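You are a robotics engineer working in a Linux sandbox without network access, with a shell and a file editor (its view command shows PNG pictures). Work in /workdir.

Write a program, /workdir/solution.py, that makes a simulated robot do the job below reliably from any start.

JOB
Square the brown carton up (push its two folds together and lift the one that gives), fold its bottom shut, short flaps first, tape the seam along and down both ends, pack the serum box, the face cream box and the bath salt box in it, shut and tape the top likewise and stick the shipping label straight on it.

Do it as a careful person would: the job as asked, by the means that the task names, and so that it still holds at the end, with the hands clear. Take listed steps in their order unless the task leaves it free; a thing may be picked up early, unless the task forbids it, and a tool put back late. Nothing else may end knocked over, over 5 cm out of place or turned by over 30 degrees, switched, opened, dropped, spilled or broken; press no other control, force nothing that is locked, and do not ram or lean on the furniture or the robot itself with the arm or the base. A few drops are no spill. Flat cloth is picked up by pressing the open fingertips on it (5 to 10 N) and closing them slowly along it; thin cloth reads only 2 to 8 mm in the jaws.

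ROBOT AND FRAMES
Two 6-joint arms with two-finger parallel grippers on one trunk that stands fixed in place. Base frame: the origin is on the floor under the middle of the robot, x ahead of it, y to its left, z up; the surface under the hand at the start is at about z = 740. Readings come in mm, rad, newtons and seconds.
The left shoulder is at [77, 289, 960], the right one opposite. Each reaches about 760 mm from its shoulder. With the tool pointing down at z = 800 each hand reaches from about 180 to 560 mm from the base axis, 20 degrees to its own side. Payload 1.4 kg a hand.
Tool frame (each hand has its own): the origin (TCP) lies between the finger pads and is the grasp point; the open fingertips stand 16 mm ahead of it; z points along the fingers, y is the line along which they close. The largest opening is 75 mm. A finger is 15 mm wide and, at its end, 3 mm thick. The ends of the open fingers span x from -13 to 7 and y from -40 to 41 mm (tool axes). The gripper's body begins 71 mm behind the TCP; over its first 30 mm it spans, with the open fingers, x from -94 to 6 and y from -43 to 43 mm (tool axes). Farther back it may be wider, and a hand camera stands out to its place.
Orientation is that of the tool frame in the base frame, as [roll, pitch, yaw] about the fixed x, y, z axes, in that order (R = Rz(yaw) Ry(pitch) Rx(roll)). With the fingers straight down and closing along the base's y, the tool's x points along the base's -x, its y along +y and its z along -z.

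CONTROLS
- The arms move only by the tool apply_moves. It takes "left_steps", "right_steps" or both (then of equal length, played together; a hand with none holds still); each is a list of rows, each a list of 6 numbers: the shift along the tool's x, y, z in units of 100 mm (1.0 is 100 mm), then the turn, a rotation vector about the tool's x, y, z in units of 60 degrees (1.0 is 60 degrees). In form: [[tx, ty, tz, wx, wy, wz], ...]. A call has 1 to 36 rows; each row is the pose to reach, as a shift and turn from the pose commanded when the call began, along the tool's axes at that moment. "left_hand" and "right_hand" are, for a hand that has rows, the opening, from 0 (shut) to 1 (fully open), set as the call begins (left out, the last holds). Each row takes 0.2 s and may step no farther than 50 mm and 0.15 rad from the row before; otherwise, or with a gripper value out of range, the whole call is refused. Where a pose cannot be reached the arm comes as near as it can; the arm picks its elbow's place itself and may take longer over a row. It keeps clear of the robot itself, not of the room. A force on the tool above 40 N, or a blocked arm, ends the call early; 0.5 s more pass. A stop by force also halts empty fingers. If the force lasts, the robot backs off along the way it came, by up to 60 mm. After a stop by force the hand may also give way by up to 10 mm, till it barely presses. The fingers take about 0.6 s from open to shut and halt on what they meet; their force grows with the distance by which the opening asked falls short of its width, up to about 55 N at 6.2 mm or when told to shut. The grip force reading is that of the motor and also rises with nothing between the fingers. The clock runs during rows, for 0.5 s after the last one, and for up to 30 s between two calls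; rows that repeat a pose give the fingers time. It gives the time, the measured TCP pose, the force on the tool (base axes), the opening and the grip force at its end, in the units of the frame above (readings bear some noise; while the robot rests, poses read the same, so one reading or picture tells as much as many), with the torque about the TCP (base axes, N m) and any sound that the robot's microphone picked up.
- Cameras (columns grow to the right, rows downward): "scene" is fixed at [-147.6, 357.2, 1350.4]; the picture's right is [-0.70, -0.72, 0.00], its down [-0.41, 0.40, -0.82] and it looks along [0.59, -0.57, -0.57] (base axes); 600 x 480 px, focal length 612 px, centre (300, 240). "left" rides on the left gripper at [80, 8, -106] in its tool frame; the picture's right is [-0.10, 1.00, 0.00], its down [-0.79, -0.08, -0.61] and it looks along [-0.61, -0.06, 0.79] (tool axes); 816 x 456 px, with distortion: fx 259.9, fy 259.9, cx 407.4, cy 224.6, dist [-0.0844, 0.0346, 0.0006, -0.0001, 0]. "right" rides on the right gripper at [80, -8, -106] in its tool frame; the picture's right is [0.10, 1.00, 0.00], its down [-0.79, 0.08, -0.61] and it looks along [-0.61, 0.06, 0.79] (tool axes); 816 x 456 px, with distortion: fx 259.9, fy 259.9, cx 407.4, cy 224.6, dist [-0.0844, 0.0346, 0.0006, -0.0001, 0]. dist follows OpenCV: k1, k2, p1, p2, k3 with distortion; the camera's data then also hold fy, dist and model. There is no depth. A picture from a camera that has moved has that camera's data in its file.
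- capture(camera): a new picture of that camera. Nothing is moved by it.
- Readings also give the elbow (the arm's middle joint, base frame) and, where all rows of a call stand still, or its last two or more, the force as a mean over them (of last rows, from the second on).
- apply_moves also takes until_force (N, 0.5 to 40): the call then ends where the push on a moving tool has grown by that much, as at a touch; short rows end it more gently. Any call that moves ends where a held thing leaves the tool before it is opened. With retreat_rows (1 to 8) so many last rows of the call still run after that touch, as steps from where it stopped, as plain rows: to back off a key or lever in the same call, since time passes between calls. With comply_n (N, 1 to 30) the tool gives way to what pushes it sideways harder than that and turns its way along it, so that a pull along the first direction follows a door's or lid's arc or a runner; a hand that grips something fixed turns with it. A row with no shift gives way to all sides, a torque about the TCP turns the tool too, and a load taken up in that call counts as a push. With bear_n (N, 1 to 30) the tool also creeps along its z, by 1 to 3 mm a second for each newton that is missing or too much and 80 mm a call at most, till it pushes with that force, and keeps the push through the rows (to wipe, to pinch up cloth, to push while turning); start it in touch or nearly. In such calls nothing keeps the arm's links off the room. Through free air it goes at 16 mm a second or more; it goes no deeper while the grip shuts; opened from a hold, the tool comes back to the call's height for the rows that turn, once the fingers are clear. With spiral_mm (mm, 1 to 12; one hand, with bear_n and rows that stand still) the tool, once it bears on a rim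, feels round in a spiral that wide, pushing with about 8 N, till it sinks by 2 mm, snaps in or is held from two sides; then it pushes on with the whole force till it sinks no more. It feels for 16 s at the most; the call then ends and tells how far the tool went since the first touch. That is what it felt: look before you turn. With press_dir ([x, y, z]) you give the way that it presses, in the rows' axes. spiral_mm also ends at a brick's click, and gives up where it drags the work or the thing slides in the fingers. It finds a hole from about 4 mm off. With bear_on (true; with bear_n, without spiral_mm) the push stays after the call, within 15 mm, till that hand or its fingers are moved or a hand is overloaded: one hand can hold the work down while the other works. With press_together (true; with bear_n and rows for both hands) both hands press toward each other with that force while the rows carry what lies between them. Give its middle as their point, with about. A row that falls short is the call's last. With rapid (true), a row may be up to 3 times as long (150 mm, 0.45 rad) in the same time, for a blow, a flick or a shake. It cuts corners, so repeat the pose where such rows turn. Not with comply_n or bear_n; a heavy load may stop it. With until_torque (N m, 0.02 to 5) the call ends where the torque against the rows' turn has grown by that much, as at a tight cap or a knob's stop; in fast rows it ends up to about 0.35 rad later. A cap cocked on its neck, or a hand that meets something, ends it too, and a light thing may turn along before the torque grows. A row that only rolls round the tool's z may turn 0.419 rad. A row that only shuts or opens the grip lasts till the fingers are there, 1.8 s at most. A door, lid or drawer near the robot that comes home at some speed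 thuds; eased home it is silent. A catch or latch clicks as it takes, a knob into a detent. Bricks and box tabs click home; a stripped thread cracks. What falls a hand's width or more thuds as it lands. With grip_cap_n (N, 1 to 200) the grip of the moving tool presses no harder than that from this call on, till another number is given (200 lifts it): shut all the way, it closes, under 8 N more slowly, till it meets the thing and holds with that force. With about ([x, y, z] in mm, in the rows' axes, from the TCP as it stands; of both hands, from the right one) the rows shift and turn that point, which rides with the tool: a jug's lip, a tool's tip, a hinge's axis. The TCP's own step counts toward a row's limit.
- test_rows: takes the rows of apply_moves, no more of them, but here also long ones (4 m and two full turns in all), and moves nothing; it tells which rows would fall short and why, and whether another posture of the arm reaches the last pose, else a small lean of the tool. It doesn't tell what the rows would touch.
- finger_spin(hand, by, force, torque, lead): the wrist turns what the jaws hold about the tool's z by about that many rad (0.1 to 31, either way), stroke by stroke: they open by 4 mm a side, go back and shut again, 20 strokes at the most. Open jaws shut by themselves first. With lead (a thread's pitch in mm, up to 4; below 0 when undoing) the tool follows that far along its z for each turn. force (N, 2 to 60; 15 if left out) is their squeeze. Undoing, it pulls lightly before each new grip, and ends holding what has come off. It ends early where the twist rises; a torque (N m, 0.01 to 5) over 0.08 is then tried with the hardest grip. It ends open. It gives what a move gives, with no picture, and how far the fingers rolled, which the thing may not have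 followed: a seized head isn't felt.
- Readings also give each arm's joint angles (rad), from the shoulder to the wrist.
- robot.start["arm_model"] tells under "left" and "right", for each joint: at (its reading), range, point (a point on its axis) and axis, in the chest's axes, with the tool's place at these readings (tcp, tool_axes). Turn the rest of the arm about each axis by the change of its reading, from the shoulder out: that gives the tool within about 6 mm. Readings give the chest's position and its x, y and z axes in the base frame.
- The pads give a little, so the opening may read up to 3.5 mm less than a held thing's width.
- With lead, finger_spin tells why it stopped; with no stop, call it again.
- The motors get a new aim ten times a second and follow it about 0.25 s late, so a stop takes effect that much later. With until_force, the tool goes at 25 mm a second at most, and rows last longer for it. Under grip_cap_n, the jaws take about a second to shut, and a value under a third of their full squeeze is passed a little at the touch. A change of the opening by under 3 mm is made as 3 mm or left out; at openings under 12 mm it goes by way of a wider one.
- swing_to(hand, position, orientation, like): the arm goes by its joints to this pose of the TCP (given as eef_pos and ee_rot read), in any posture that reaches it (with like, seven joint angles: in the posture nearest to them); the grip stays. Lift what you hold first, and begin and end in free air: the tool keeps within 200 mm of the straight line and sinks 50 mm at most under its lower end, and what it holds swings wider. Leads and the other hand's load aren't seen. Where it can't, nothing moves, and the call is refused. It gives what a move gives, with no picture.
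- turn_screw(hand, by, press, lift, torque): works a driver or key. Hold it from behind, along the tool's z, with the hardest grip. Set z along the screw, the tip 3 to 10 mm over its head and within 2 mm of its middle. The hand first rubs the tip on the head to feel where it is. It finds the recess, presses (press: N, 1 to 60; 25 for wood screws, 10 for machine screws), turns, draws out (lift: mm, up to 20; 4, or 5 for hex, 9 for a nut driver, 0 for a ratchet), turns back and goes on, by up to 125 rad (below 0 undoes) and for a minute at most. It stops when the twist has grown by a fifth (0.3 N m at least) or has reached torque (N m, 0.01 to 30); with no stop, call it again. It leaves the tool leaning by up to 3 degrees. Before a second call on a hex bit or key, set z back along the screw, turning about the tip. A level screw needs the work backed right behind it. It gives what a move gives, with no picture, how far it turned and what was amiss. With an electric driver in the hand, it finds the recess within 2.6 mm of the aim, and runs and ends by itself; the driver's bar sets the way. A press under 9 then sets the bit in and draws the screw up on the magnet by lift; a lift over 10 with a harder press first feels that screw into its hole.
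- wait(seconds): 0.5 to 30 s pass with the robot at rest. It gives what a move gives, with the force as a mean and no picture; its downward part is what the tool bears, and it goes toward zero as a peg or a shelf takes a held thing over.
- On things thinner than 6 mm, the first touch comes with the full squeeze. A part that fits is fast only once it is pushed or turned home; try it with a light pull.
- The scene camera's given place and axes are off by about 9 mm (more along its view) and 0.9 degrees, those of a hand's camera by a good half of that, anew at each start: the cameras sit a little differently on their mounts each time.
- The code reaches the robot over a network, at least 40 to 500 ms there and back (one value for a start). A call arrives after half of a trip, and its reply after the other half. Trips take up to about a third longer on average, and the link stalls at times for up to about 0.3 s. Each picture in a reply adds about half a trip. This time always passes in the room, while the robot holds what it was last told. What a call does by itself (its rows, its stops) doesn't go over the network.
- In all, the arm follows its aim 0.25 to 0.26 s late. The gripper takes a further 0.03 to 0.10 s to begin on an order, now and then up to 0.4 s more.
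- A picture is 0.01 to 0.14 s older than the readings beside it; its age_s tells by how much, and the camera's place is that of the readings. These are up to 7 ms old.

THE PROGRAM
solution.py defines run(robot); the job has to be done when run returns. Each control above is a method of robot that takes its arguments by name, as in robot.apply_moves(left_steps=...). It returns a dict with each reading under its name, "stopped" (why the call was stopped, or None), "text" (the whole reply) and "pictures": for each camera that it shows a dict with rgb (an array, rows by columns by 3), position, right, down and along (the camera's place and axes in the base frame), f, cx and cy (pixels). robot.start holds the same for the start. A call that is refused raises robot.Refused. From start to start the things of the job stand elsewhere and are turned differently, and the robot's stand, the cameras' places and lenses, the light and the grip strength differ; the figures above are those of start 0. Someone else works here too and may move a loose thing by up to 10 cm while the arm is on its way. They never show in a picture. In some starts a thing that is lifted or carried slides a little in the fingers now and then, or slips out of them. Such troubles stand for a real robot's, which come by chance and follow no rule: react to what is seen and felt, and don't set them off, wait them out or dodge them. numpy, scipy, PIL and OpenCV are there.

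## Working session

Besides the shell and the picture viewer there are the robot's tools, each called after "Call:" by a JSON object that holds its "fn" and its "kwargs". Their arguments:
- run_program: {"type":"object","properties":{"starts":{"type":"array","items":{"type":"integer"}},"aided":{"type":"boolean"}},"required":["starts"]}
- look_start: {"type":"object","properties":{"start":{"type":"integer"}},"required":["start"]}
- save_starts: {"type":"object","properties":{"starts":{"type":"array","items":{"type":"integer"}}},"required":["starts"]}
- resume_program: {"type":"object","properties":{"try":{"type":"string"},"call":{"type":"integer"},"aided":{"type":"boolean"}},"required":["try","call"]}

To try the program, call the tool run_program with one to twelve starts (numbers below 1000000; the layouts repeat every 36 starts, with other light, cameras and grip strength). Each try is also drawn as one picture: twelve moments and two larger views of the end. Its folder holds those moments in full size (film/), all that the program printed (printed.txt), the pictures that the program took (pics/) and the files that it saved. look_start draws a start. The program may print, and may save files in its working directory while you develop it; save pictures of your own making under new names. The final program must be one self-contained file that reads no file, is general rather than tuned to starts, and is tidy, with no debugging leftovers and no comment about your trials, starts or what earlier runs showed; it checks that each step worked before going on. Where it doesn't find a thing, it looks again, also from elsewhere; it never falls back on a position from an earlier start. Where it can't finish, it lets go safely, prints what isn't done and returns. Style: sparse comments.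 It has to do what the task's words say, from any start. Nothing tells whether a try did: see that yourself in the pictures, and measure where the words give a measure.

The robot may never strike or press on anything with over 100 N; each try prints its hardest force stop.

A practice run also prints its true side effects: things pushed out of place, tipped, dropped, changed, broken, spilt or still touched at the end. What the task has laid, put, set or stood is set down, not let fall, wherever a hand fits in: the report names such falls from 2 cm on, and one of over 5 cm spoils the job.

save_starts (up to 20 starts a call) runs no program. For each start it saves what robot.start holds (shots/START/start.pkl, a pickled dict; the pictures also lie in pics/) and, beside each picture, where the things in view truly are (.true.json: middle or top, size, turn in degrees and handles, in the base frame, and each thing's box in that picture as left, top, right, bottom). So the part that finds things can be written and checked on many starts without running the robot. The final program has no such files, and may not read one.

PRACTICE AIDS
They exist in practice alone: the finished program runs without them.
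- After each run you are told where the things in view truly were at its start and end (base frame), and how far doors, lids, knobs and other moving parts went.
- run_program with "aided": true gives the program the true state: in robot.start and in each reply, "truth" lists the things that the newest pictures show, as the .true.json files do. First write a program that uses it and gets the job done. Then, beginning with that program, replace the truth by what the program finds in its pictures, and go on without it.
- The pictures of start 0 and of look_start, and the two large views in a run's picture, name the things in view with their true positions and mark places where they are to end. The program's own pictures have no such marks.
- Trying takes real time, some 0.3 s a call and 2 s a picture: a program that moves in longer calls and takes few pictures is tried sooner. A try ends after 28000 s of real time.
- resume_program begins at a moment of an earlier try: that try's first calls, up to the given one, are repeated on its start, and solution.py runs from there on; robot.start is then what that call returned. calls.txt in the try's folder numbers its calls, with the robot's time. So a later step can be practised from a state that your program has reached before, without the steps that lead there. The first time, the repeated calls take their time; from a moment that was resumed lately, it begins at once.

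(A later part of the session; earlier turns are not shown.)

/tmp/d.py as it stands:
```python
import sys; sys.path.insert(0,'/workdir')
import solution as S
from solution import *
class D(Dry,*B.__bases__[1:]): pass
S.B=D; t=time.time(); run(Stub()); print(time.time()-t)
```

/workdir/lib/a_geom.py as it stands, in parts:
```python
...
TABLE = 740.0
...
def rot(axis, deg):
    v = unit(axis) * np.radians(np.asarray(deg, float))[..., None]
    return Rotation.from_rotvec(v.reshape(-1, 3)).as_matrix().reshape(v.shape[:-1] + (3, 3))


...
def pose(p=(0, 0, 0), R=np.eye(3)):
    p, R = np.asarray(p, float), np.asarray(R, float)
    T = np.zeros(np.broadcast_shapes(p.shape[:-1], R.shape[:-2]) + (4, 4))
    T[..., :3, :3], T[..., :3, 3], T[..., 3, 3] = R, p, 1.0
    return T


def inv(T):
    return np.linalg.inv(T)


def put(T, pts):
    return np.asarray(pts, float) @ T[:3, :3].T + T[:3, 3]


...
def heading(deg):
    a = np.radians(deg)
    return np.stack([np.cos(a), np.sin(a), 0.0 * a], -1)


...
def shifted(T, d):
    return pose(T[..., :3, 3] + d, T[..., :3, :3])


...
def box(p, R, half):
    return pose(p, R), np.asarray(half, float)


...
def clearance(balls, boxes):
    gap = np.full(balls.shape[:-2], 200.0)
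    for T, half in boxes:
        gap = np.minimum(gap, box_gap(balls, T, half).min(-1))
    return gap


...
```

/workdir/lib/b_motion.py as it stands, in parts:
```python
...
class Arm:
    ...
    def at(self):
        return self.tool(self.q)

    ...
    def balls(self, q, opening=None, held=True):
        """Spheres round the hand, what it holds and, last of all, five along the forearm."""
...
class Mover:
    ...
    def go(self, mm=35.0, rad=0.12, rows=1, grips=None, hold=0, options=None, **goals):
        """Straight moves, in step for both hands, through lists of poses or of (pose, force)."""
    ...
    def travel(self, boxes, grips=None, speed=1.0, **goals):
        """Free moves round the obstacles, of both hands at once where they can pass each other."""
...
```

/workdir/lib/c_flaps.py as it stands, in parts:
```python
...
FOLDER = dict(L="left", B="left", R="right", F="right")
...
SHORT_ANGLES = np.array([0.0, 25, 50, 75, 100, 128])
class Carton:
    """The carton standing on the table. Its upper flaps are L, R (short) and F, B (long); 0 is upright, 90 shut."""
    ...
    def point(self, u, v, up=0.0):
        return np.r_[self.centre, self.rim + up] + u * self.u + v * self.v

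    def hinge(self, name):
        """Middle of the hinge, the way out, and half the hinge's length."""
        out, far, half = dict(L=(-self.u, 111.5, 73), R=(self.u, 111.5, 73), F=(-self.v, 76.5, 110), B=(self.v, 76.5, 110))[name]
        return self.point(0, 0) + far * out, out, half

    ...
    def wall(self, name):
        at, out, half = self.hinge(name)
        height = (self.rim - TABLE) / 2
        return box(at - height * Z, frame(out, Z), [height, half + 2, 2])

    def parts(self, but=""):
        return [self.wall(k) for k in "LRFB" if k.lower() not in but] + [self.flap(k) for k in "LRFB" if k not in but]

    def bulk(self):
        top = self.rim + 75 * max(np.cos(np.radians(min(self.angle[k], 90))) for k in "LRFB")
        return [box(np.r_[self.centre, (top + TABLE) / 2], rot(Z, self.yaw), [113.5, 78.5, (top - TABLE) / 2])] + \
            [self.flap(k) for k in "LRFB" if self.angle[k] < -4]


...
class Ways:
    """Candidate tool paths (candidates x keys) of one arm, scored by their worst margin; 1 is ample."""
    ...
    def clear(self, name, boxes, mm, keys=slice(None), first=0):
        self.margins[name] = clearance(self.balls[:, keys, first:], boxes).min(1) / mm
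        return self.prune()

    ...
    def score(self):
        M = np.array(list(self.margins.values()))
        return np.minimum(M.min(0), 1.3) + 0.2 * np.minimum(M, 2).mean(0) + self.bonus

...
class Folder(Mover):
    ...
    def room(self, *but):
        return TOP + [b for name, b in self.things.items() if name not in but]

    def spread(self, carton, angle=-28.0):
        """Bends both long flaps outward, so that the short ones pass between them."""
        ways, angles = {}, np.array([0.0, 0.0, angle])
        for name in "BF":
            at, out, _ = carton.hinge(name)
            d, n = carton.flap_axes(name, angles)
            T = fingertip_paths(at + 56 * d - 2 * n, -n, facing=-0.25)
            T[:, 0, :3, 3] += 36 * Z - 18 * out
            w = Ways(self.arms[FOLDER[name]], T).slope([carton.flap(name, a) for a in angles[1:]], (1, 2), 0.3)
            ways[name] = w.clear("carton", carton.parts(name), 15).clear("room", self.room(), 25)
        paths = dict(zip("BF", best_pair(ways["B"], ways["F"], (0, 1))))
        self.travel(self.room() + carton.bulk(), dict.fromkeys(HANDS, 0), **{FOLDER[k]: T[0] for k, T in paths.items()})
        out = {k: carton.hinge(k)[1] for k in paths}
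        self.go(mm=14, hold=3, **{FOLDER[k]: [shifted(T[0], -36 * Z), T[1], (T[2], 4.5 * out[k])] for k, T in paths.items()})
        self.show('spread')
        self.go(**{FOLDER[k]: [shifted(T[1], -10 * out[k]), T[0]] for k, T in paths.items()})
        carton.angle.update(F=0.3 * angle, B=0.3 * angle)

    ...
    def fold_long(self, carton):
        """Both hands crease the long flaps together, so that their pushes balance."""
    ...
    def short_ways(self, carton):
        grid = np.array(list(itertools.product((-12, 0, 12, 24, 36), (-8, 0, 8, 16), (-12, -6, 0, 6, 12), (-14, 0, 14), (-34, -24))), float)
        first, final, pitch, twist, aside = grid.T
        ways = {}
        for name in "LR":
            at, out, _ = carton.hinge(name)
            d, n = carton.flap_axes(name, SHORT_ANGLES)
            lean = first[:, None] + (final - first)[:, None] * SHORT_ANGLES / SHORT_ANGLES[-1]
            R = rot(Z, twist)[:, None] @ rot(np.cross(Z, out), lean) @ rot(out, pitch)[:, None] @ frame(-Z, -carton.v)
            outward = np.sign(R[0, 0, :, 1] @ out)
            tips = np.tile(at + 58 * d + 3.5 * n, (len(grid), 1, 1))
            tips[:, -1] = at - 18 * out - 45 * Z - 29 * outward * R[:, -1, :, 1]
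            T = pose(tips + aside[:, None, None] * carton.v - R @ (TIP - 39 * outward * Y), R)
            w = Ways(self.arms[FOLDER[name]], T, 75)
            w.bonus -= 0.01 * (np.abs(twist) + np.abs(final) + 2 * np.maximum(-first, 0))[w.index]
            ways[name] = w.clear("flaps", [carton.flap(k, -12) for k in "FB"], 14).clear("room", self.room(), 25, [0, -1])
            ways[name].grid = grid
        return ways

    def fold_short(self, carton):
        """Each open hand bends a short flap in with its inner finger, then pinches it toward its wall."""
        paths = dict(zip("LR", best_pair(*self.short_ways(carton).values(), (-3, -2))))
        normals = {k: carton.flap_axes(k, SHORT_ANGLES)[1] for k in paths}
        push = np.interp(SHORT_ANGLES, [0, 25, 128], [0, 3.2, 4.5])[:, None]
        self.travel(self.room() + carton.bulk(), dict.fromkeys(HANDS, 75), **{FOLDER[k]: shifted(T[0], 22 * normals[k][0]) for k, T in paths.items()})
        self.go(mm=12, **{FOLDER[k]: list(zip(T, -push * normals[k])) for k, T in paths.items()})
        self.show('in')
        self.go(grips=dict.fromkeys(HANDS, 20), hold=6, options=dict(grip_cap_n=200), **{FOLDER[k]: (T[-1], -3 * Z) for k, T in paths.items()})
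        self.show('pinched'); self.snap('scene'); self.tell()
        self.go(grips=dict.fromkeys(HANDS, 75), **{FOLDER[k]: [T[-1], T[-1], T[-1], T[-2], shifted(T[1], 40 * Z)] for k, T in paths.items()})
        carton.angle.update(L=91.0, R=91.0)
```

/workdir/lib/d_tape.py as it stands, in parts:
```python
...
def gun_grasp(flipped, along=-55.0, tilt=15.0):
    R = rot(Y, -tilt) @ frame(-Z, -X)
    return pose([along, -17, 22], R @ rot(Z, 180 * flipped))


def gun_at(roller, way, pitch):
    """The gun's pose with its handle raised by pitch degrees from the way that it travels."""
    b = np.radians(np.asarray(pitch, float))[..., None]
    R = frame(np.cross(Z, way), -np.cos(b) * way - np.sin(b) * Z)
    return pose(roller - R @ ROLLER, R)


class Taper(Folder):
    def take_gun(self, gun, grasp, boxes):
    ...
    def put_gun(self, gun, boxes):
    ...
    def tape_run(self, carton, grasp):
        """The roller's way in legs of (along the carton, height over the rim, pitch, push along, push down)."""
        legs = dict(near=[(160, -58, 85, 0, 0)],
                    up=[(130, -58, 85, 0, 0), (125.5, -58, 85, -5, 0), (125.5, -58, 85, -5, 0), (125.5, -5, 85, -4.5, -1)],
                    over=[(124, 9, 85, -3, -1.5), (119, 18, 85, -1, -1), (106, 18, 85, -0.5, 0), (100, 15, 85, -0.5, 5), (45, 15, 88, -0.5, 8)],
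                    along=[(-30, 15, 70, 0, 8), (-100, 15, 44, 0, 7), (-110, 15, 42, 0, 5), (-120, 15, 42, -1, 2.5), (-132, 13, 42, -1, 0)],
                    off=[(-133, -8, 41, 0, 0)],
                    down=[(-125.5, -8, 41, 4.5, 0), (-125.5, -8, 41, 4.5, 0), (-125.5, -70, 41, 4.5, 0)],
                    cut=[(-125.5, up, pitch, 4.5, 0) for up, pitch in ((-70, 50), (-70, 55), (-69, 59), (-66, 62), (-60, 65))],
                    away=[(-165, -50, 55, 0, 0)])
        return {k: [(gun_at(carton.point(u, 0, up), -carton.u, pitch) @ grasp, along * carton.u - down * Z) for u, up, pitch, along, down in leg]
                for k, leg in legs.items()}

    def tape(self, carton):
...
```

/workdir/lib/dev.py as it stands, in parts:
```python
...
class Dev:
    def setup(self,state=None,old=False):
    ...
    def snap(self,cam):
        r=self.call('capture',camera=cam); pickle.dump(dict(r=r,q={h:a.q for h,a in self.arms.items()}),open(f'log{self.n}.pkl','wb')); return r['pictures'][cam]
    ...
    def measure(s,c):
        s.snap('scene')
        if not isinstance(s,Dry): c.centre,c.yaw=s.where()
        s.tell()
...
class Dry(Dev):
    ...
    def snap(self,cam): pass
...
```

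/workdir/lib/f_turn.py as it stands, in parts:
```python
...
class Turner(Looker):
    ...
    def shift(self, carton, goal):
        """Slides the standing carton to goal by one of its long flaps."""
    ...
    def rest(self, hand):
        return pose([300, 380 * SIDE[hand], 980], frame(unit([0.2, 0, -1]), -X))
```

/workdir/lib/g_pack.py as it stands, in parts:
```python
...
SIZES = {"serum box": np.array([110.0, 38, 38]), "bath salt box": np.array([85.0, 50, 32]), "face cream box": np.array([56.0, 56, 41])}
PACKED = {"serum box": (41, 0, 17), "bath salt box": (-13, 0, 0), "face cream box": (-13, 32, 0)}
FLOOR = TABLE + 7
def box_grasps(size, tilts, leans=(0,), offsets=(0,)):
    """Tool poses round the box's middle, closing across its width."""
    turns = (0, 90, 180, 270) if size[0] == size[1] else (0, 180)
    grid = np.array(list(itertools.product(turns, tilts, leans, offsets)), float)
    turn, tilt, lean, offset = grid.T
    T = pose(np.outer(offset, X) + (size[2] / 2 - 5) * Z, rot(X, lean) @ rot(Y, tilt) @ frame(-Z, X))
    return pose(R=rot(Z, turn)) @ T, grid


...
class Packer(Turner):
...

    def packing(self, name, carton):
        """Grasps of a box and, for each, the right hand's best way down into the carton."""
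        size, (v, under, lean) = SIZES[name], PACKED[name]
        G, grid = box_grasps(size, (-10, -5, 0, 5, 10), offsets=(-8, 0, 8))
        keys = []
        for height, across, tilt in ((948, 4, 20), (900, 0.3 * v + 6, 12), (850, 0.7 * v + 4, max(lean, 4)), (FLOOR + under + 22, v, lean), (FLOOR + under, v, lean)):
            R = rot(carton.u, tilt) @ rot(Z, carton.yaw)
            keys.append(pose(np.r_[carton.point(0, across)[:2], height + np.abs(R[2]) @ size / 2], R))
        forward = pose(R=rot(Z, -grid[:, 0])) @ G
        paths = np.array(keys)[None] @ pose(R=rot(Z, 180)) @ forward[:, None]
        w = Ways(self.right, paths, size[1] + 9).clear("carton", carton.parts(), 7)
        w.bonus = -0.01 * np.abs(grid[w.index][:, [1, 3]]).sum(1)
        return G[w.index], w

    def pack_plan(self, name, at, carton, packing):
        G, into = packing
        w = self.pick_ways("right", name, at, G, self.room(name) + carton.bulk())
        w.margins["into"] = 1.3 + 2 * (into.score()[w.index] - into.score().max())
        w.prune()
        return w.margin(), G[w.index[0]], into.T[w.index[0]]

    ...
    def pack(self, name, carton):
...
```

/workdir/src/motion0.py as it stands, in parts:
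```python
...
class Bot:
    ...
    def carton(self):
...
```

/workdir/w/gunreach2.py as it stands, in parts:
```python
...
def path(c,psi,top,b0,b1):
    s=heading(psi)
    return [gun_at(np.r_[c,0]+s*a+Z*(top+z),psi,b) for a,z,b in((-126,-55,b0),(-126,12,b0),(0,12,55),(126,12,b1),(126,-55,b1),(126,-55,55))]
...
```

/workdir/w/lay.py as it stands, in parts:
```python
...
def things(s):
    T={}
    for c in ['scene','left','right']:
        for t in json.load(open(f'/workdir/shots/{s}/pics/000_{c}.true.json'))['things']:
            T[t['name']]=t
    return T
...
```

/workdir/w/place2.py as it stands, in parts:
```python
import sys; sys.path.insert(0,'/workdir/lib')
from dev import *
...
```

View /workdir/runs/068_start19/film.png

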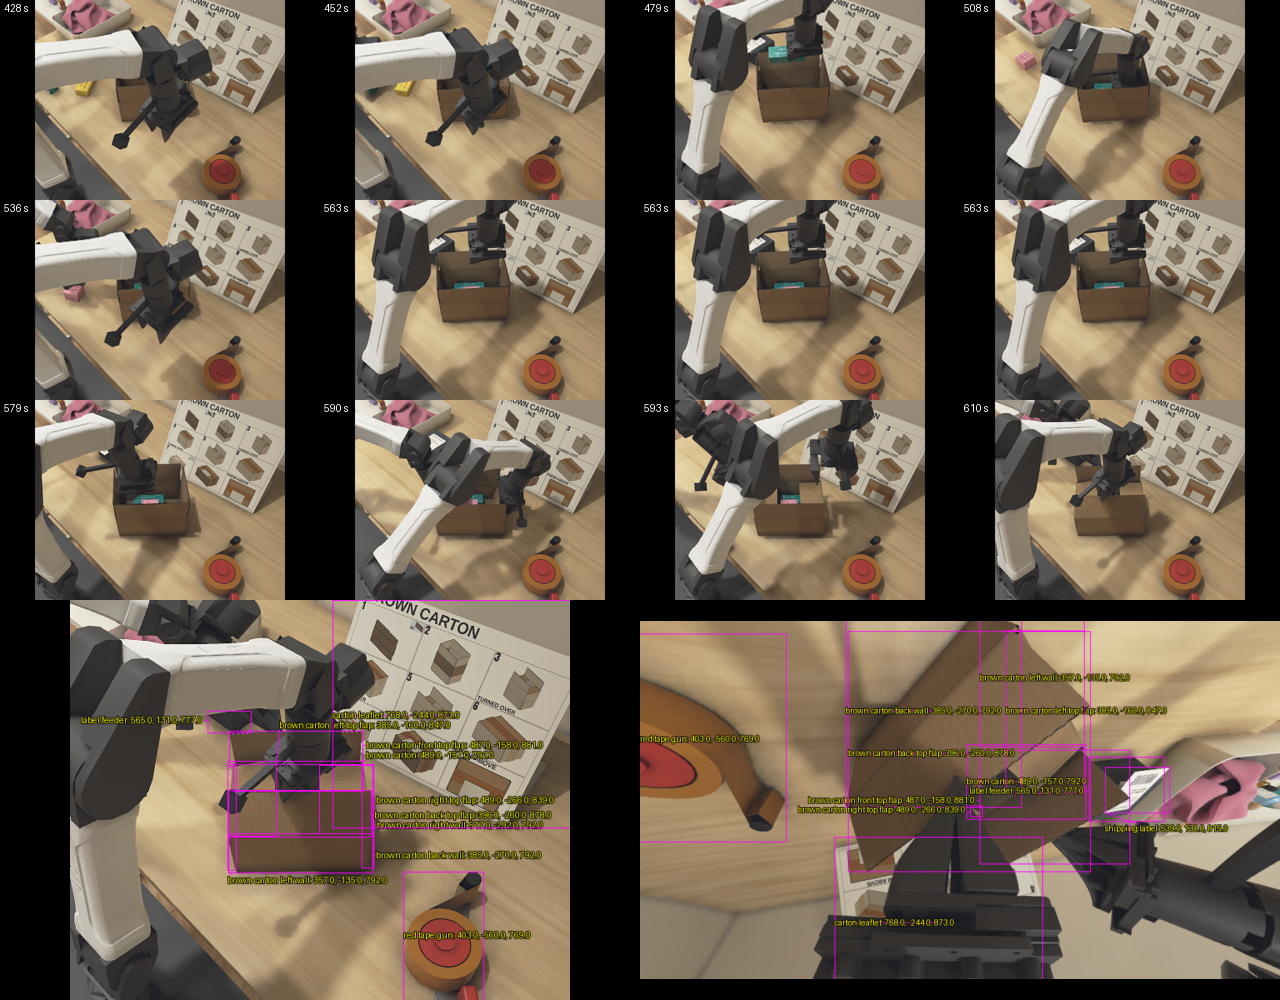

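```bash
cd /workdir; grep -n "" runs/068_start19/calls.txt | sed -n '279,290p'; python - <<'E'
s=open('lib/c_flaps.py').read()
s=s.replace("tips = np.tile(at + 58 * d + 3.5 * n, (len(grid), 1, 1))","tips = np.tile(at + 55 * d + 3.5 * n, (len(grid), 1, 1))")
s=s.replace("tips[:, -1] = at - 18 * out - 45 * Z - 29 * outward * R[:, -1, :, 1]","tips[:, -1] = at - 15 * out - 36 * Z - 29 * outward * R[:, -1, :, 1]")
s=s.replace("push = np.interp(SHORT_ANGLES, [0, 25, 128], [0, 3.2, 4.5])[:, None]","push = np.interp(SHORT_ANGLES, [0, 25, 100, 128], [0, 3.2, 4.2, 3.5])[:, None]")
s=s.replace("self.go(grips=dict.fromkeys(HANDS, 20), hold=6, options=dict(grip_cap_n=200), **{FOLDER[k]: (T[-1], -3 * Z) for k, T in paths.items()})","self.go(grips=dict.fromkeys(HANDS, 17), hold=6, options=dict(grip_cap_n=200), **{FOLDER[k]: (T[-1], -2 * Z) for k, T in paths.items()})")
open('lib/c_flaps.py','w').write(s)
E
cat > solution.py <<'E'
import sys; sys.path.insert(0,'/workdir/lib')
from dev import *
from g_pack import *
class B(Dev,Packer): pass
def run(robot):
    b=B(robot).setup('068_start19/state286'); b.edge=195
    c=Carton((483,-172),-41,847); c.angle.update(F=-7,B=-1)
    b.measure(c)
    b.fold_short(c); b.measure(c)
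    b.fold_long(c); b.measure(c)
    b.travel(b.room()+c.bulk(),left=b.rest('left'))
    b.take_gun(pose([403,-560,740],rot(Z,45)),gun_grasp(1),c.bulk())
    b.tape(c); b.measure(c)
    b.put_gun(pose([403,-560,740],rot(Z,45)),b.room()+c.bulk()); b.measure(c)
E
```

```text
279:279 563.4 s capture
280:280 565.0 s apply_moves
281:281 566.6 s apply_moves
282:282 570.1 s apply_moves
283:283 575.3 s apply_moves
284:284 577.0 s apply_moves
285:285 578.4 s apply_moves
286:286 578.7 s capture
287:287 582.7 s apply_moves
288:288 587.0 s apply_moves
289:289 589.2 s apply_moves
290:290 589.5 s capture
```

Call:
{"fn": "resume_program", "kwargs": {"try": "068_start19", "call": 286, "aided": true}}

```text
start 19: the program crashed; ended at 591 s after 6 calls; force stops 0; side effects: carton right is still touched; carton left is still touched; carton left top is still touched; carton right top is still touched; picture: runs/069_start19/film.png
truly, at the start (base frame, mm): brown carton middle [385.0, -148.0, 742.0], turned -75.0 degrees; serum box middle [257.0, 189.0, 759.0], turned 96.0 degrees; brown carton inside top [342.0, -159.0, 818.0], turned -75.0 degrees; face cream box middle [382.0, 232.0, 760.0], turned -85.0 degrees; bath salt box middle [360.0, 64.0, 756.0], turned 33.0 degrees; shipping label middle [539.0, 130.0, 815.0], turned -88.0 degrees; brown carton left bottom flap middle [294.0, -136.0, 748.0], turned to 0.0 degrees (shut 90.0, open 0.0); brown carton front bottom flap middle [299.0, -171.0, 742.0], turned to 0.0 degrees (shut 90.0, open 0.0); brown carton left wall middle [375.0, -114.0, 748.0], turned to 2.0 degrees (shut 90.0, open 0.0); brown carton left top flap middle [457.0, -91.0, 748.0], turned to 0.0 degrees (shut 90.0, open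 0.0); brown carton back bottom flap middle [339.0, -316.0, 751.0], turned to 0.0 degrees (shut 90.0, open 0.0); brown carton front top flap middle [470.0, -124.0, 742.0], turned to 0.0 degrees (shut 90.0, open 0.0); brown carton back wall middle [424.0, -292.0, 751.0], turned to 178.0 degrees (shut 90.0, open 0.0); brown carton right bottom flap middle [352.0, -348.0, 744.0], turned to -0.0 degrees (shut 90.0, open 0.0); brown carton back top flap middle [510.0, -269.0, 751.0], turned to 0.0 degrees (shut 90.0, open 0.0); red tape gun middle [435.0, -466.0, 769.0], turned 4.0 degrees
truly, at the end (base frame, mm): brown carton middle [495.0, -164.0, 792.0], turned -46.0 degrees; serum box middle [469.0, -182.0, 766.0], turned -46.0 degrees; face cream box middle [431.0, -228.0, 800.0], turned -136.0 degrees; shipping label middle [539.0, 130.0, 815.0], turned -88.0 degrees; brown carton left top flap middle [384.0, -158.0, 813.0], turned to 134.3 degrees (shut 90.0, open 0.0); brown carton left wall middle [364.0, -139.0, 792.0], turned to 87.5 degrees (shut 90.0, open 0.0); brown carton right top flap middle [510.0, -290.0, 804.0], turned to 157.6 degrees (shut 90.0, open 0.0); brown carton right wall middle [520.0, -300.0, 792.0], turned to 87.5 degrees (shut 90.0, open 0.0); brown carton right bottom flap middle [492.0, -273.0, 746.0], turned to 89.9 degrees (shut 90.0, open 0.0); brown carton back wall middle [389.0, -275.0, 792.0], turned to 92.5 degrees (shut 90.0, open 0.0); brown carton back top flap middle [386.0, -278.0, 881.0], turned to -6.1 degrees (shut 90.0, open 0.0); brown carton front bottom flap middle [468.0, -190.0, 742.0], turned to 90.2 degrees (shut 90.0, open 0.0); brown carton front top flap middle [496.0, -163.0, 881.0], turned to -0.8 degrees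 (shut 90.0, open 0.0); red tape gun middle [403.0, -560.0, 769.0], turned 45.0 degrees; carton leaflet middle [768.0, -244.0, 873.0], turned -82.0 degrees; label feeder middle [565.0, 131.0, 777.0], turned -88.0 degrees
truly, parts that move: brown carton left bottom flap turns from 90 (shut) to 0 (open) degrees: 0 at the start, 0 to 89.9 on the way, 89.8 at the end; brown carton front bottom flap turns from 90 (shut) to 0 (open) degrees: 0 at the start, 0 to 90.3 on the way, 90.2 at the end; brown carton left wall turns from 90 (shut) to 0 (open) degrees: 2 at the start, 2 to 87.5 on the way, 87.5 at the end; brown carton left top flap turns from 90 (shut) to 0 (open) degrees: 0 at the start, 0 to 134.4 on the way, 134.3 at the end; brown carton back bottom flap turns from 90 (shut) to 0 (open) degrees: 0 at the start, 0 to 90.3 on the way, 90.2 at the end; brown carton front top flap turns from 90 (shut) to 0 (open) degrees: 0 at the start, -16.7 to 0 on the way, -0.8 at the end; brown carton back wall turns from 90 (shut) to 0 (open) degrees: 178 at the start, 92.5 to 178 on the way, 92.5 at the end; brown carton right bottom flap turns from 90 (shut) to 0 (open) degrees: -0 at the start, -0 to 89.9 on the way, 89.9 at the end
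     carton [490, -156, 792] yaw -43 tilt 90 bbf=90 btf=-6 bw=92 fbf=90 ftf=-1 lbf=90 ltf=2 lw=88 rtf=-1 rw=88 
   pair gap 104.0 [{'reach': 1.7, 'trunk': 2.7, 'flaps': 1.9, 'room': 2.5}, {'reach': 1.4, 'trunk': 8.0, 'flaps': 1.3, 'room': 2.5}]
[289] t=587.3 in | l p=[353,-159,829] e=[10,-4,4]/3 W=[-3,2,-3] o=74.9 | r p=[485,-315,825] e=[-7,-2,0]/2 W=[3,-1,-3] o=74.9
   # 290 stopped in row 4 (right hand): the held thing left the tool; the commanded pose is now the measured one ['stopped in row 4 (right hand): the held thing left the tool; the commanded pose is now the measured one']
Traceback (most recent call last):
  File "solution.py", line 9, in run
    b.fold_short(c); b.measure(c)
    ~~~~~~~~~~~~^^^
  File "/workdir/lib/c_flaps.py", line 218, in fold_short
    self.go(grips=dict.fromkeys(HANDS, 17), hold=6, options=dict(grip_cap_n=200), **{FOLDER[k]: (T[-1], -2 * Z) for k, T in paths.items()})
    ~~~~~~~^^^^^^^^^^^^^^^^^^^^^^^^^^^^^^^^^^^^^^^^^^^^^^^^^^^^^^^^^^^^^^^^^^^^^^^^^^^^^^^^^^^^^^^^^^^^^^^^^^^^^^^^^^^^^^^^^^^^^^^^^^^^^^^^
  File "/workdir/lib/b_motion.py", line 159, in go
    self.play(paths, grips, hold, **(options or {}))
    ~~~~~~~~~^^^^^^^^^^^^^^^^^^^^^^^^^^^^^^^^^^^^^^^
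  File "/workdir/lib/dev.py", line 26, in play
    r=super().play(*a,**k); self.save(); return r
  File "/workdir/lib/b_motion.py", line 134, in play
    raise Stopped(reply["stopped"] or "a pose is out of reach")
b_motion.Stopped: stopped in row 4 (right hand): the held thing left the tool; the commanded pose is now the measured one
```

```bash
cd /workdir; python - <<'E'
import pickle,glob,numpy as np,sys
sys.path.insert(0,'lib')
from a_geom import *
for f in ['runs/068_start19/log290.pkl','runs/068_start19/log292.pkl','runs/067_start19/log277.pkl']:
    r=pickle.load(open(f,'rb'))['r']; T={t['name']:t for t in r['truth']}
    c=T['brown carton']; C=pose(np.r_[(np.array(c['centre'])+76.5*heading(c['yaw']-90))[:2],0],rot(Z,c['yaw']))
    print(f)
    for n,t in T.items():
        if 'flap' in n or 'box' in n or 'wall' in n: print('  ',n,put(inv(C),t['centre']).round(1),t.get('size'),put(inv(C),t['pivot']).round(1) if 'pivot' in t else '',t.get('now'))
E
```

```text
runs/068_start19/log290.pkl
   serum box [ -6.2  45.5 769. ] [110.0, 38.0, 38.0]  None
   face cream box [ 5.00e-01 -1.47e+01  8.01e+02] [56.0, 56.0, 41.0]  None
   bath salt box [  2.7 -11.2 765. ] [85.0, 50.0, 32.0]  None
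   brown carton left top flap [-8.20e+01  1.00e-01  8.14e+02] None [-1.088e+02 -8.000e-01  8.410e+02] 134.5
   brown carton left wall [-1.095e+02 -1.000e-01  7.950e+02] None [-104.5  -74.4  793. ] 87.5
   brown carton right top flap [102.6  -2.4 804. ] None [114.6  -1.9 841. ] 161.8
   brown carton right wall [113.9  -1.2 794. ] None [109.6  73.9 796. ] 87.5
   brown carton right bottom flap [ 76.4  -1.2 747. ] None [ 1.146e+02 -5.000e-01  7.470e+02] 89.9
   brown carton back wall [  5.1 -77.1 793. ] None [115.4 -76.2 792. ] 92.5
   brown carton back top flap [  5.7 -83.4 881. ] None [  5.1 -78.5 843. ] -6.1
   brown carton front bottom flap [1.00e-01 3.90e+01 7.45e+02] None [  0.   77.9 745. ] 90.2
   brown carton front top flap [ -0.   75.1 885. ] None [ -0.   75.1 847. ] -0.8
runs/068_start19/log292.pkl
   serum box [ -6.2  45.5 766. ] [110.0, 38.0, 38.0]  None
   face cream box [  1.2 -14.  800. ] [56.0, 56.0, 41.0]  None
   bath salt box [  3.4 -12.  763. ] [85.0, 50.0, 32.0]  None
   brown carton left top flap [-72.    1.4 848. ] None [-1.088e+02  6.000e-01  8.390e+02] 76.1
   brown carton right top flap [ 76.4  -2.6 839. ] None [ 1.146e+02 -5.000e-01  8.390e+02] 90.0
   brown carton left wall [-1.088e+02  6.000e-01  7.920e+02] None [-104.5  -74.4  792. ] 87.5
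   brown carton back top flap [  5.  -81.3 881. ] None [  5.1 -77.1 843. ] -6.0
   brown carton right wall [113.9  -1.2 792. ] None [109.6  73.9 792. ] 87.5
   brown carton front top flap [  0.   76.5 881. ] None [  0.   76.5 843. ] -0.8
   brown carton back wall [  5.1 -77.1 792. ] None [115.4 -76.2 792. ] 92.5
   brown carton right bottom flap [ 76.4  -2.6 746. ] None [ 1.146e+02 -5.000e-01  7.460e+02] 89.8
runs/067_start19/log277.pkl
   serum box [ -5.   45.7 766. ] [110.0, 38.0, 38.0]  None
   face cream box [  2.2 -14.4 800. ] [56.0, 56.0, 41.0]  None
   bath salt box [  3.8 -11.7 763. ] [85.0, 50.0, 32.0]  None
   brown carton back top flap [  6.7 -80.6 881. ] None [  6.3 -77.  843. ] -6.0
   brown carton front top flap [4.00e-01 8.21e+01 8.81e+02] None [  0.   76.5 843. ] -7.2
   brown carton right top flap [ 1.158e+02 -4.000e-01  8.770e+02] None [1.152e+02 4.000e-01 8.390e+02] -1.1
   brown carton left top flap [-1.074e+02  4.000e-01  8.770e+02] None [-1.088e+02  5.000e-01  8.390e+02] 1.5
   brown carton back wall [  6.3 -77.  792. ] None [116.3 -75.5 792. ] 92.5
   brown carton right wall [1.152e+02 4.000e-01 7.920e+02] None [110.4  74.4 792. ] 87.5
   brown carton left wall [-1.088e+02  5.000e-01  7.920e+02] None [-103.4  -74.3  792. ] 87.5
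   brown carton back bottom flap [  6.1 -38.8 742. ] None [  6.3 -77.  742. ] 90.3
   brown carton front bottom flap [2.00e-01 3.82e+01 7.42e+02] None [  0.   76.5 742. ] 90.3
   brown carton right bottom flap [ 76.8  -1.2 746. ] None [1.152e+02 4.000e-01 7.460e+02] 89.9
   brown carton left bottom flap [-70.4   2.  746. ] None [-1.088e+02  5.000e-01  7.460e+02] 89.9
```

```bash
cd /workdir; python - <<'E'
s=open('lib/g_pack.py').read()
s=s.replace('''PACKED = {"serum box": (41, 0, 17), "bath salt box": (-13, 0, 0), "face cream box": (-13, 32, 0)}''',
'''# Across the carton, height over its floor, lean on the way down, turn. The short flaps need both ends free.
PACKED = {"bath salt box": (42, 0, 26, 180), "face cream box": (-23, 0, -11, 180), "serum box": (-8, 41, 0, -90)}''')
a=s.index('    def packing(self'); b=s.index('    def pack_plan(')
s=s[:a]+'''    def packing(self, name, carton):
        """Grasps of a box and, for each, the right hand's best way down into the carton."""
        size, (v, under, lean, turn) = SIZES[name], PACKED[name]
        G, grid = box_grasps(size, (-10, -5, 0, 5, 10), offsets=(0, 8, 16) if under else (-8, 0, 8))
        keys = []
        for height, share in ((945, 0.2), (890, 0.4), (840, 0.75), (FLOOR + under + 22, 1), (FLOOR + under, 1)):
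            R = rot(carton.u, lean) @ rot(Z, carton.yaw + turn)
            keys.append(pose(np.r_[carton.point(0, v if under else share * v)[:2], height + np.abs(R[2]) @ size / 2], R))
        paths = np.array(keys)[None] @ (pose(R=rot(Z, -grid[:, 0])) @ G)[:, None]
        w = Ways(self.right, paths, size[1] + 9).clear("carton", carton.parts(), 7)
        w.bonus = -0.01 * np.abs(grid[w.index][:, [1, 3]]).sum(1)
        w.grid = grid
        return G[w.index], w

'''+s[b:]
open('lib/g_pack.py','w').write(s)
E
cat > w/place4.py <<'E'
exec(open('/workdir/w/place2.py').read().split('for rim in')[0])
for x,y,yaw in ((440,-180,-50),(460,-140,-50),(420,-220,-50)):
  for a in (-7,-15,-25):
    c=Carton([x,y],yaw,847); c.angle.update(F=a,B=a); s=f'{x} {y} {a}: '
    for n in PACKED:
        G,w=b.packing(n,c); i=np.argmax(w.score()); 
        s+=f"{n[:5]} {w.grid[w.index[i]][[1,3]]} {[round(float(m[i]),1) for m in w.margins.values()]} keys {(clearance(w.balls[i],c.parts())).round().astype(int).tolist()} | "
    print(s)
E
python w/place4.py
```

```text
440 -180 -7: bath  [-5.  0.] [2.4, 8.0, 0.3] keys [69, 19, 9, 2, 2] | face  [10. -8.] [-0.9, 8.0, -1.6] keys [68, 40, 20, -11, -11] | serum [10. 16.] [1.1, 7.4, 1.0] keys [68, 52, 27, 22, 7] | 
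440 -180 -15: bath  [-5.  0.] [2.4, 8.0, 0.3] keys [69, 19, 9, 2, 2] | face  [10. -8.] [-0.9, 8.0, -1.6] keys [78, 49, 20, -11, -11] | serum [10. 16.] [1.1, 7.4, 0.9] keys [78, 60, 38, 19, 6] | 
440 -180 -25: bath  [-5.  0.] [2.4, 8.0, 0.3] keys [69, 19, 9, 2, 2] | face  [10. -8.] [-0.9, 8.0, -1.6] keys [90, 59, 20, -11, -11] | serum [ 5. 16.] [0.7, 7.7, -0.1] keys [89, 66, 43, 19, -1] | 
460 -140 -7: bath  [-5.  0.] [2.4, 8.0, 0.3] keys [69, 19, 9, 2, 2] | face  [10. -8.] [-2.0, 8.0, -1.6] keys [59, 40, 20, -11, -11] | serum [10. 16.] [0.9, 8.0, 1.0] keys [68, 52, 27, 22, 7] | 
460 -140 -15: bath  [-5.  0.] [2.4, 8.0, 0.3] keys [69, 19, 9, 2, 2] | face  [10. -8.] [-2.0, 8.0, -1.6] keys [67, 49, 20, -11, -11] | serum [10. 16.] [0.9, 8.0, 0.9] keys [78, 60, 38, 19, 6] | 
460 -140 -25: bath  [-5.  0.] [2.4, 8.0, 0.3] keys [69, 19, 9, 2, 2] | face  [10. -8.] [-2.0, 8.0, -1.6] keys [78, 59, 20, -11, -11] | serum [ 5. 16.] [0.3, 8.0, -0.1] keys [89, 66, 43, 19, -1] | 
420 -220 -7: bath  [-5.  0.] [2.3, 7.9, 0.3] keys [69, 19, 9, 2, 2] | face  [10. -8.] [-0.3, 8.0, -1.6] keys [68, 40, 20, -11, -11] | serum [10. 16.] [1.3, 6.6, 1.0] keys [68, 52, 27, 22, 7] | 
420 -220 -15: bath  [-5.  0.] [2.3, 7.9, 0.3] keys [69, 19, 9, 2, 2] | face  [10. -8.] [-0.3, 8.0, -1.6] keys [78, 49, 20, -11, -11] | serum [10. 16.] [1.3, 6.6, 0.9] keys [78, 60, 38, 19, 6] | 
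420 -220 -25: bath  [-5.  0.] [2.3, 7.9, 0.3] keys [69, 19, 9, 2, 2] | face  [10. -8.] [-0.3, 8.0, -1.6] keys [90, 59, 20, -11, -11] | serum [0. 8.] [0.4, 7.5, 0.5] keys [93, 60, 28, 16, 4] | 
```

```bash
cd /workdir; python - <<'E'
s=open('lib/g_pack.py').read()
a=s.index('# Across the carton'); b=s.index('FLOOR = ')
s=s[:a]+'''# Each box's turn and its way down as (height over the floor, across the carton, lean). The short flaps need both ends free.
PACKED = {"bath salt box": (180, [(198, 8, 20), (143, 16, 24), (93, 28, 26), (22, 37, 26), (0, 38, 26)]),
          "face cream box": (180, [(198, -5, 12), (143, -10, 6), (93, -16, 2), (30, -19, 0), (0, -12, 0)]),
          "serum box": (-90, [(198, -5, 0), (143, -5, 0), (93, -5, 0), (63, -5, 0), (41, -5, 0)])}
'''+s[b:]
a=s.index('        size, (v, under, lean, turn)'); b=s.index('        paths = np.array(keys)[None]')
s=s[:a]+'''        size, (turn, way) = SIZES[name], PACKED[name]
        G, grid = box_grasps(size, (-10, -5, 0, 5, 10), offsets=(8, 16) if turn < 0 else (-8, 0, 8))
        keys = []
        for height, across, lean in way:
            R = rot(carton.u, lean) @ rot(Z, carton.yaw + turn)
            keys.append(pose(np.r_[carton.point(0, across)[:2], FLOOR + height + np.abs(R[2]) @ size / 2], R))
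'''+s[b:]
s=s.replace("(size[2] / 2 - 5) * Z","(size[2] / 2 - 3) * Z")
s=s.replace("for name in SIZES","for name in PACKED")
open('lib/g_pack.py','w').write(s)
s=open('lib/c_flaps.py').read()
s=s.replace('''        out, far, half = dict(L=(-self.u, 111.5, 73), R=(self.u, 111.5, 73), F=(-self.v, 76.5, 110), B=(self.v, 76.5, 110))[name]
        return self.point(0, 0) + far * out, out, half''','''        out = dict(L=-self.u, R=self.u, F=-self.v, B=self.v)[name]
        far, below, half = (111.7, 7, 73) if name in "LR" else (76.7, 3, 110)
        return self.point(0, 0, -below) + far * out, out, half''')
s=s.replace('''        height = (self.rim - TABLE) / 2
        return box(at - height * Z''','''        height = (at[2] - TABLE) / 2
        return box(at - height * Z''')
open('lib/c_flaps.py','w').write(s)
E
python w/place4.py; grep -n "pivot" -r runs/050_start19/printed.txt | head -2; python - <<'E'
import pickle,glob,numpy as np,sys
sys.path.insert(0,'/workdir/lib')
from a_geom import *
for f in sorted(glob.glob('/workdir/runs/052_start19/log*.pkl'))[:1]:
    r=pickle.load(open(f,'rb'))['r']; T={t['name']:t for t in r['truth']}
    for n,t in T.items():
        if 'flap' in n: print('  ',n,t['centre'],t['pivot'],t.get('now'))
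E
```

```text
440 -180 -7: bath  [-5.  0.] [1.9, 8.0, 0.1] keys [73, 27, 12, 8, 1] | face  [0. 0.] [1.3, 8.0, 0.1] keys [65, 37, 10, 1, 1] | serum [10. 16.] [1.1, 7.5, 1.5] keys [74, 56, 28, 20, 11] | 
440 -180 -15: bath  [-5.  0.] [1.9, 8.0, 1.0] keys [81, 27, 12, 8, 7] | face  [ 0. -8.] [1.2, 8.0, 0.5] keys [73, 47, 12, 3, 5] | serum [10. 16.] [1.1, 7.5, 0.9] keys [83, 64, 37, 20, 7] | 
440 -180 -25: bath  [-5.  0.] [1.9, 8.0, 1.0] keys [83, 27, 12, 8, 7] | face  [ 0. -8.] [1.2, 8.0, 0.8] keys [85, 55, 12, 6, 5] | serum [ 5. 16.] [0.6, 7.8, 0.3] keys [95, 71, 42, 23, 2] | 
460 -140 -7: bath  [-5.  0.] [1.8, 8.0, 0.1] keys [73, 27, 12, 8, 1] | face  [0. 0.] [1.1, 8.0, 0.1] keys [65, 37, 10, 1, 1] | serum [10. 16.] [0.8, 8.0, 1.5] keys [74, 56, 28, 20, 11] | 
460 -140 -15: bath  [-5.  0.] [1.8, 8.0, 1.0] keys [81, 27, 12, 8, 7] | face  [ 0. -8.] [1.1, 8.0, 0.5] keys [73, 47, 12, 3, 5] | serum [10. 16.] [0.8, 8.0, 0.9] keys [83, 64, 37, 20, 7] | 
460 -140 -25: bath  [-5.  0.] [1.8, 8.0, 1.0] keys [83, 27, 12, 8, 7] | face  [ 0. -8.] [1.1, 8.0, 0.8] keys [85, 55, 12, 6, 5] | serum [ 5. 16.] [0.2, 8.0, 0.3] keys [95, 71, 42, 23, 2] | 
420 -220 -7: bath  [-5.  0.] [1.8, 7.8, 0.1] keys [73, 27, 12, 8, 1] | face  [0. 0.] [1.3, 7.8, 0.1] keys [65, 37, 10, 1, 1] | serum [10. 16.] [1.2, 6.7, 1.5] keys [74, 56, 28, 20, 11] | 
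420 -220 -15: bath  [-5.  0.] [1.8, 7.8, 1.0] keys [81, 27, 12, 8, 7] | face  [ 0. -8.] [1.3, 8.0, 0.5] keys [73, 47, 12, 3, 5] | serum [10. 16.] [1.2, 6.7, 0.9] keys [83, 64, 37, 20, 7] | 
420 -220 -25: bath  [-5.  0.] [1.8, 7.8, 1.0] keys [83, 27, 12, 8, 7] | face  [ 0. -8.] [1.3, 8.0, 0.8] keys [85, 55, 12, 6, 5] | serum [ 0. 16.] [0.4, 7.4, 1.2] keys [94, 67, 35, 23, 8] | 
   brown carton front bottom flap [350.0, -163.0, 955.0] [344.0, -166.0, 917.0] 11.6
   brown carton back bottom flap [471.0, -101.0, 954.0] [480.0, -96.0, 917.0] 15.5
   brown carton left bottom flap [374.0, -68.0, 911.0] [357.0, -34.0, 913.0] 93.7
   brown carton right bottom flap [450.0, -195.0, 913.0] [467.0, -228.0, 913.0] 91.0
   brown carton front top flap [344.0, -166.0, 778.0] [344.0, -166.0, 816.0] 0.2
   brown carton left top flap [357.0, -35.0, 782.0] [357.0, -34.0, 820.0] 1.2
   brown carton right top flap [467.0, -228.0, 782.0] [467.0, -228.0, 820.0] -0.0
```

```bash
cd /workdir; python - <<'E'
s=open('lib/c_flaps.py').read()
s=s.replace('(111.7, 7, 73) if name in "LR" else (76.7, 3, 110)','(111.7, 4, 73) if name in "LR" else (76.7, 0, 110)')
s=s.replace("at - 15 * out - 36 * Z - 29","at - 15 * out - 38 * Z - 29")
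s=s.replace("self.go(grips=dict.fromkeys(HANDS, 17), hold=6, options=dict(grip_cap_n=200), **{FOLDER[k]: (T[-1], -2 * Z) for k, T in paths.items()})",
"self.go(grips=dict.fromkeys(HANDS, 17), hold=6, options=dict(grip_cap_n=200))")
s=s.replace("**{FOLDER[k]: list(zip(T, -push * normals[k])) for k, T in paths.items()})","**{FOLDER[k]: list(zip(T, -push * normals[k])) + [(T[-1], -2 * Z)] for k, T in paths.items()})")
s=s.replace("def spread(self, carton, angle=-28.0):","def spread(self, carton, angle):")
s=s.replace("carton.angle.update(F=0.3 * angle, B=0.3 * angle)","carton.angle.update(F=0.6 * angle + 8, B=0.6 * angle + 8)")
s=s.replace('''        self.travel(self.room() + carton.bulk(), dict.fromkeys(HANDS, 0),
                    **{FOLDER[k]: shifted(T[0], 30 * carton.hinge(k)[1]) for k, T in paths.items()})''','''        self.travel(self.room() + carton.bulk(), dict.fromkeys(HANDS, 0),
                    **{FOLDER[k]: shifted(T[0], (24 - 1.2 * min(carton.angle[k], -5)) * carton.hinge(k)[1]) for k, T in paths.items()})''')
open('lib/c_flaps.py','w').write(s)
s=open('lib/d_tape.py').read()
s=s.replace('''(gun_at(carton.point(u, 0, up), -carton.u''','''(gun_at(carton.point(u, 0, up - 1), -carton.u''')
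open('lib/d_tape.py','w').write(s)
E
cat > solution.py <<'E'
import sys; sys.path.insert(0,'/workdir/lib')
from dev import *
from g_pack import *
class B(Dev,Packer): pass
def run(robot):
    b=B(robot).setup('065_start19/state214'); b.edge=195
    c=Carton((483,-167),-41,843)
    for n,p,y in (('bath salt box',(360,64,756),33),('serum box',(257,189,759),96),('face cream box',(382,232,760),-85)): b.things[n]=box(p,rot(Z,y),SIZES[n]/2)
    for k in ('salt','serum','cream'): b.things.pop(k,None)
    b.things['feeder']=box([565,131,777],rot(Z,-88),[60,72,38])
    b.shift(c,Carton((440,-180),-52,843)); b.measure(c)
    b.spread(c,-38); b.measure(c)
    b.travel(b.room()+c.bulk(),left=b.rest('left'))
    for n in PACKED:
        b.pack(n,c); b.snap('right'); print([(k,put(inv(pose(c.point(0,0),rot(Z,c.yaw))),t['centre']).round().tolist(),t['yaw'],t['tilt']) for k,t in b.truth.items() if k in SIZES]); b.measure(c)
    b.fold_short(c); b.measure(c)
    b.fold_long(c); b.measure(c)
    b.travel(b.room()+c.bulk(),left=b.rest('left'))
    b.take_gun(pose([403,-560,740],rot(Z,45)),gun_grasp(1),c.bulk())
    b.tape(c); b.measure(c)
    b.put_gun(pose([403,-560,740],rot(Z,45)),b.room()+c.bulk()); b.measure(c)
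E
python /tmp/d.py | cut -c1-200 | grep -v "^\[\|roller"
```

```text
   shift right {'reach': 1.8, 'trunk': 6.8, 'flaps': 3.1, 'room': 5.2}
   pair gap 63.0 [{'reach': 3.7, 'trunk': 8.0, 'slope': 1.7, 'carton': 1.8, 'room': 3.6}, {'reach': 2.3, 'trunk': 6.2, 'slope': 2.0, 'carton': 3.6, 'room': 5.9}]
   pack bath salt box 0.6994436276159604 {'reach': 2.2, 'trunk': 8.0, 'carton': 1.0}
   pack face cream box -2.1089504615924666 {'reach': 1.5, 'trunk': 8.0, 'carton': 0.5}
   stage left [180.   0.   0.   0.] [340.  60.] {'reach': 2.4, 'trunk': 4.3, 'room': 2.2, 'pick': 1.4, 'next': 2.0}
   pack serum box 1.3 {'reach': 1.4, 'trunk': 7.3, 'carton': 1.0}
   pair gap 124.0 [{'reach': 1.8, 'trunk': 3.7, 'flaps': 1.8, 'room': 1.9}, {'reach': 1.9, 'trunk': 8.0, 'flaps': 1.8, 'room': 1.8}]
   pair gap 38.0 [{'reach': 3.2, 'trunk': 6.4, 'slope': 1.4, 'carton': 1.9, 'room': 3.3}, {'reach': 1.7, 'trunk': 2.8, 'slope': 1.5, 'carton': 2.8, 'room': 4.3}]
   hold [-1. 30.  0.  0.] {'reach': 2.9, 'trunk': 6.1, 'gun': 1.6, 'room': 4.2}
   beside {'reach': 3.1, 'trunk': 8.0, 'gun': 1.1, 'slope': 2.3, 'room': 3.9} [[0.51, -82.26], [-0.54, 65.97], [-0.67, 17.88]]
3.194476366043091
```

Call:
{"fn": "resume_program", "kwargs": {"try": "065_start19", "call": 214, "aided": true}}

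```text
start 19: the program crashed; ended at 569 s after 64 calls; force stops 1, the hardest at 40 N; side effects: carton right top is still touched; carton front top is still touched; picture: runs/070_start19/film.png
truly, at the start (base frame, mm): brown carton middle [385.0, -148.0, 742.0], turned -75.0 degrees; serum box middle [257.0, 189.0, 759.0], turned 96.0 degrees; brown carton inside top [342.0, -159.0, 818.0], turned -75.0 degrees; face cream box middle [382.0, 232.0, 760.0], turned -85.0 degrees; bath salt box middle [360.0, 64.0, 756.0], turned 33.0 degrees; shipping label middle [539.0, 130.0, 815.0], turned -88.0 degrees; brown carton left bottom flap middle [294.0, -136.0, 748.0], turned to 0.0 degrees (shut 90.0, open 0.0); brown carton front bottom flap middle [299.0, -171.0, 742.0], turned to 0.0 degrees (shut 90.0, open 0.0); brown carton left wall middle [375.0, -114.0, 748.0], turned to 2.0 degrees (shut 90.0, open 0.0); brown carton left top flap middle [457.0, -91.0, 748.0], turned to 0.0 degrees (shut 90.0, open 0.0); brown carton back bottom flap middle [339.0, -316.0, 751.0], turned to 0.0 degrees (shut 90.0, open 0.0); brown carton front top flap middle [470.0, -124.0, 742.0], turned to 0.0 degrees (shut 90.0, open 0.0); brown carton back wall middle [424.0, -292.0, 751.0], turned to 178.0 degrees (shut 90.0, open 0.0); brown carton right bottom flap middle [352.0, -348.0, 744.0], turned to -0.0 degrees (shut 90.0, open 0.0); brown carton back top flap middle [510.0, -269.0, 751.0], turned to 0.0 degrees (shut 90.0, open 0.0); red tape gun middle [435.0, -466.0, 769.0], turned 4.0 degrees
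truly, at the end (base frame, mm): brown carton middle [507.0, -112.0, 792.0], turned -30.0 degrees; serum box middle [468.0, -181.0, 806.0], turned 62.0 degrees; brown carton inside top [468.0, -180.0, 750.0], turned -30.0 degrees; face cream box middle [464.0, -196.0, 767.0], turned 151.0 degrees; bath salt box middle [490.0, -144.0, 764.0], turned -30.0 degrees; shipping label middle [539.0, 130.0, 815.0], turned -88.0 degrees; brown carton right top flap middle [570.0, -233.0, 880.0], turned to -0.6 degrees (shut 90.0, open 0.0); brown carton right wall middle [568.0, -236.0, 795.0], turned to 87.5 degrees (shut 90.0, open 0.0); brown carton front top flap middle [514.0, -99.0, 879.0], turned to -17.6 degrees (shut 90.0, open 0.0); brown carton right bottom flap middle [534.0, -219.0, 748.0], turned to 89.9 degrees (shut 90.0, open 0.0); brown carton left wall middle [374.0, -125.0, 795.0], turned to 87.5 degrees (shut 90.0, open 0.0); brown carton back top flap middle [434.0, -251.0, 886.0], turned to -9.1 degrees (shut 90.0, open 0.0); brown carton front bottom flap middle [487.0, -146.0, 743.0], turned to 90.2 degrees (shut 90.0, open 0.0); brown carton left top flap middle [376.0, -123.0, 880.0], turned to 1.4 degrees (shut 90.0, open 0.0); brown carton back wall middle [436.0, -248.0, 797.0], turned to 92.5 degrees (shut 90.0, open 0.0); brown carton left bottom flap middle [407.0, -144.0, 748.0], turned to 89.9 degrees (shut 90.0, open 0.0)
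truly, parts that move: brown carton left bottom flap turns from 90 (shut) to 0 (open) degrees: 0 at the start, 0 to 90.4 on the way, 89.9 at the end; brown carton front bottom flap turns from 90 (shut) to 0 (open) degrees: 0 at the start, 0 to 90.3 on the way, 90.2 at the end; brown carton left wall turns from 90 (shut) to 0 (open) degrees: 2 at the start, 2 to 87.5 on the way, 87.5 at the end; brown carton left top flap turns from 90 (shut) to 0 (open) degrees: 0 at the start, 0 to 1.5 on the way, 1.4 at the end; brown carton back bottom flap turns from 90 (shut) to 0 (open) degrees: 0 at the start, 0 to 90.3 on the way, 90.2 at the end; brown carton front top flap turns from 90 (shut) to 0 (open) degrees: 0 at the start, -25.3 to 1.5 on the way, -17.6 at the end; brown carton back wall turns from 90 (shut) to 0 (open) degrees: 178 at the start, 92.5 to 178 on the way, 92.5 at the end; brown carton right bottom flap turns from 90 (shut) to 0 (open) degrees: -0 at the start, -0 to 90 on the way, 89.9 at the end
pack serum box 1.3 {'reach': 1.4, 'trunk': 7.2, 'carton': 1.0}
[266] t=544.9 grip | l p=[298,377,977] e=[-2,-3,-3]/0 W=[0,0,2] o=74.9 | r p=[259,172,777] e=[0,-1,2]/0 W=[0,0,0] o=37.4
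[267] t=546.1 lifted | l p=[298,377,977] e=[-2,-3,-3]/0 W=[0,0,2] o=74.9 | r p=[260,173,828] e=[2,0,3]/0 W=[0,1,-1] o=37.4
[270] t=554.0 down | l p=[297,377,977] e=[-3,-3,-3]/0 W=[0,0,2] o=74.9 | r p=[416,-201,818] e=[-6,-2,-5]/1 W=[-1,0,1] o=37.4
[('serum box', [-3.0, -5.0, -39.0], 37.0, 0), ('face cream box', [2.0, -19.0, -79.0], 125.0, 0), ('bath salt box', [1.0, 37.0, -80.0], -55.0, 0)]
     carton [502, -141, 792] yaw -54 tilt 90 bbf=90 btf=-9 bw=92 fbf=90 ftf=-10 lbf=90 ltf=2 lw=88 rbf=90 rtf=-0 rw=88 
   pair gap 88.0 [{'reach': 2.2, 'trunk': 8.0, 'flaps': 1.8, 'room': 1.6}, {'reach': -3.2, 'trunk': 8.0, 'flaps': 0.6, 'room': -0.6}]
   # 276 stopped in row 16 (right hand): the force on the tool passed its limit at 40 N (the readings are from after the stop); the commanded pose is now the measured one ['stops so far: 1, the hardest at 40 N', 'stopped in row 16 (right hand): the force on the tool passed its limit at 40 N (the readings are from after the stop); the commanded pose is now the measured one']
   # 277 None ['stops so far: 1, the hardest at 40 N']
   # 278 None ['stops so far: 1, the hardest at 40 N']
Traceback (most recent call last):
  File "solution.py", line 16, in run
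    b.fold_short(c); b.measure(c)
    ~~~~~~~~~~~~^^^
  File "/workdir/lib/c_flaps.py", line 217, in fold_short
    self.go(mm=12, **{FOLDER[k]: list(zip(T, -push * normals[k])) + [(T[-1], -2 * Z)] for k, T in paths.items()})
    ~~~~~~~^^^^^^^^^^^^^^^^^^^^^^^^^^^^^^^^^^^^^^^^^^^^^^^^^^^^^^^^^^^^^^^^^^^^^^^^^^^^^^^^^^^^^^^^^^^^^^^^^^^^^^
  File "/workdir/lib/b_motion.py", line 159, in go
    self.play(paths, grips, hold, **(options or {}))
    ~~~~~~~~~^^^^^^^^^^^^^^^^^^^^^^^^^^^^^^^^^^^^^^^
  File "/workdir/lib/dev.py", line 26, in play
    r=super().play(*a,**k); self.save(); return r
  File "/workdir/lib/b_motion.py", line 134, in play
    raise Stopped(reply["stopped"] or "a pose is out of reach")
b_motion.Stopped: stopped in row 16 (right hand): the force on the tool passed its limit at 40 N (the readings are from after the stop); the commanded pose is now the measured one
```

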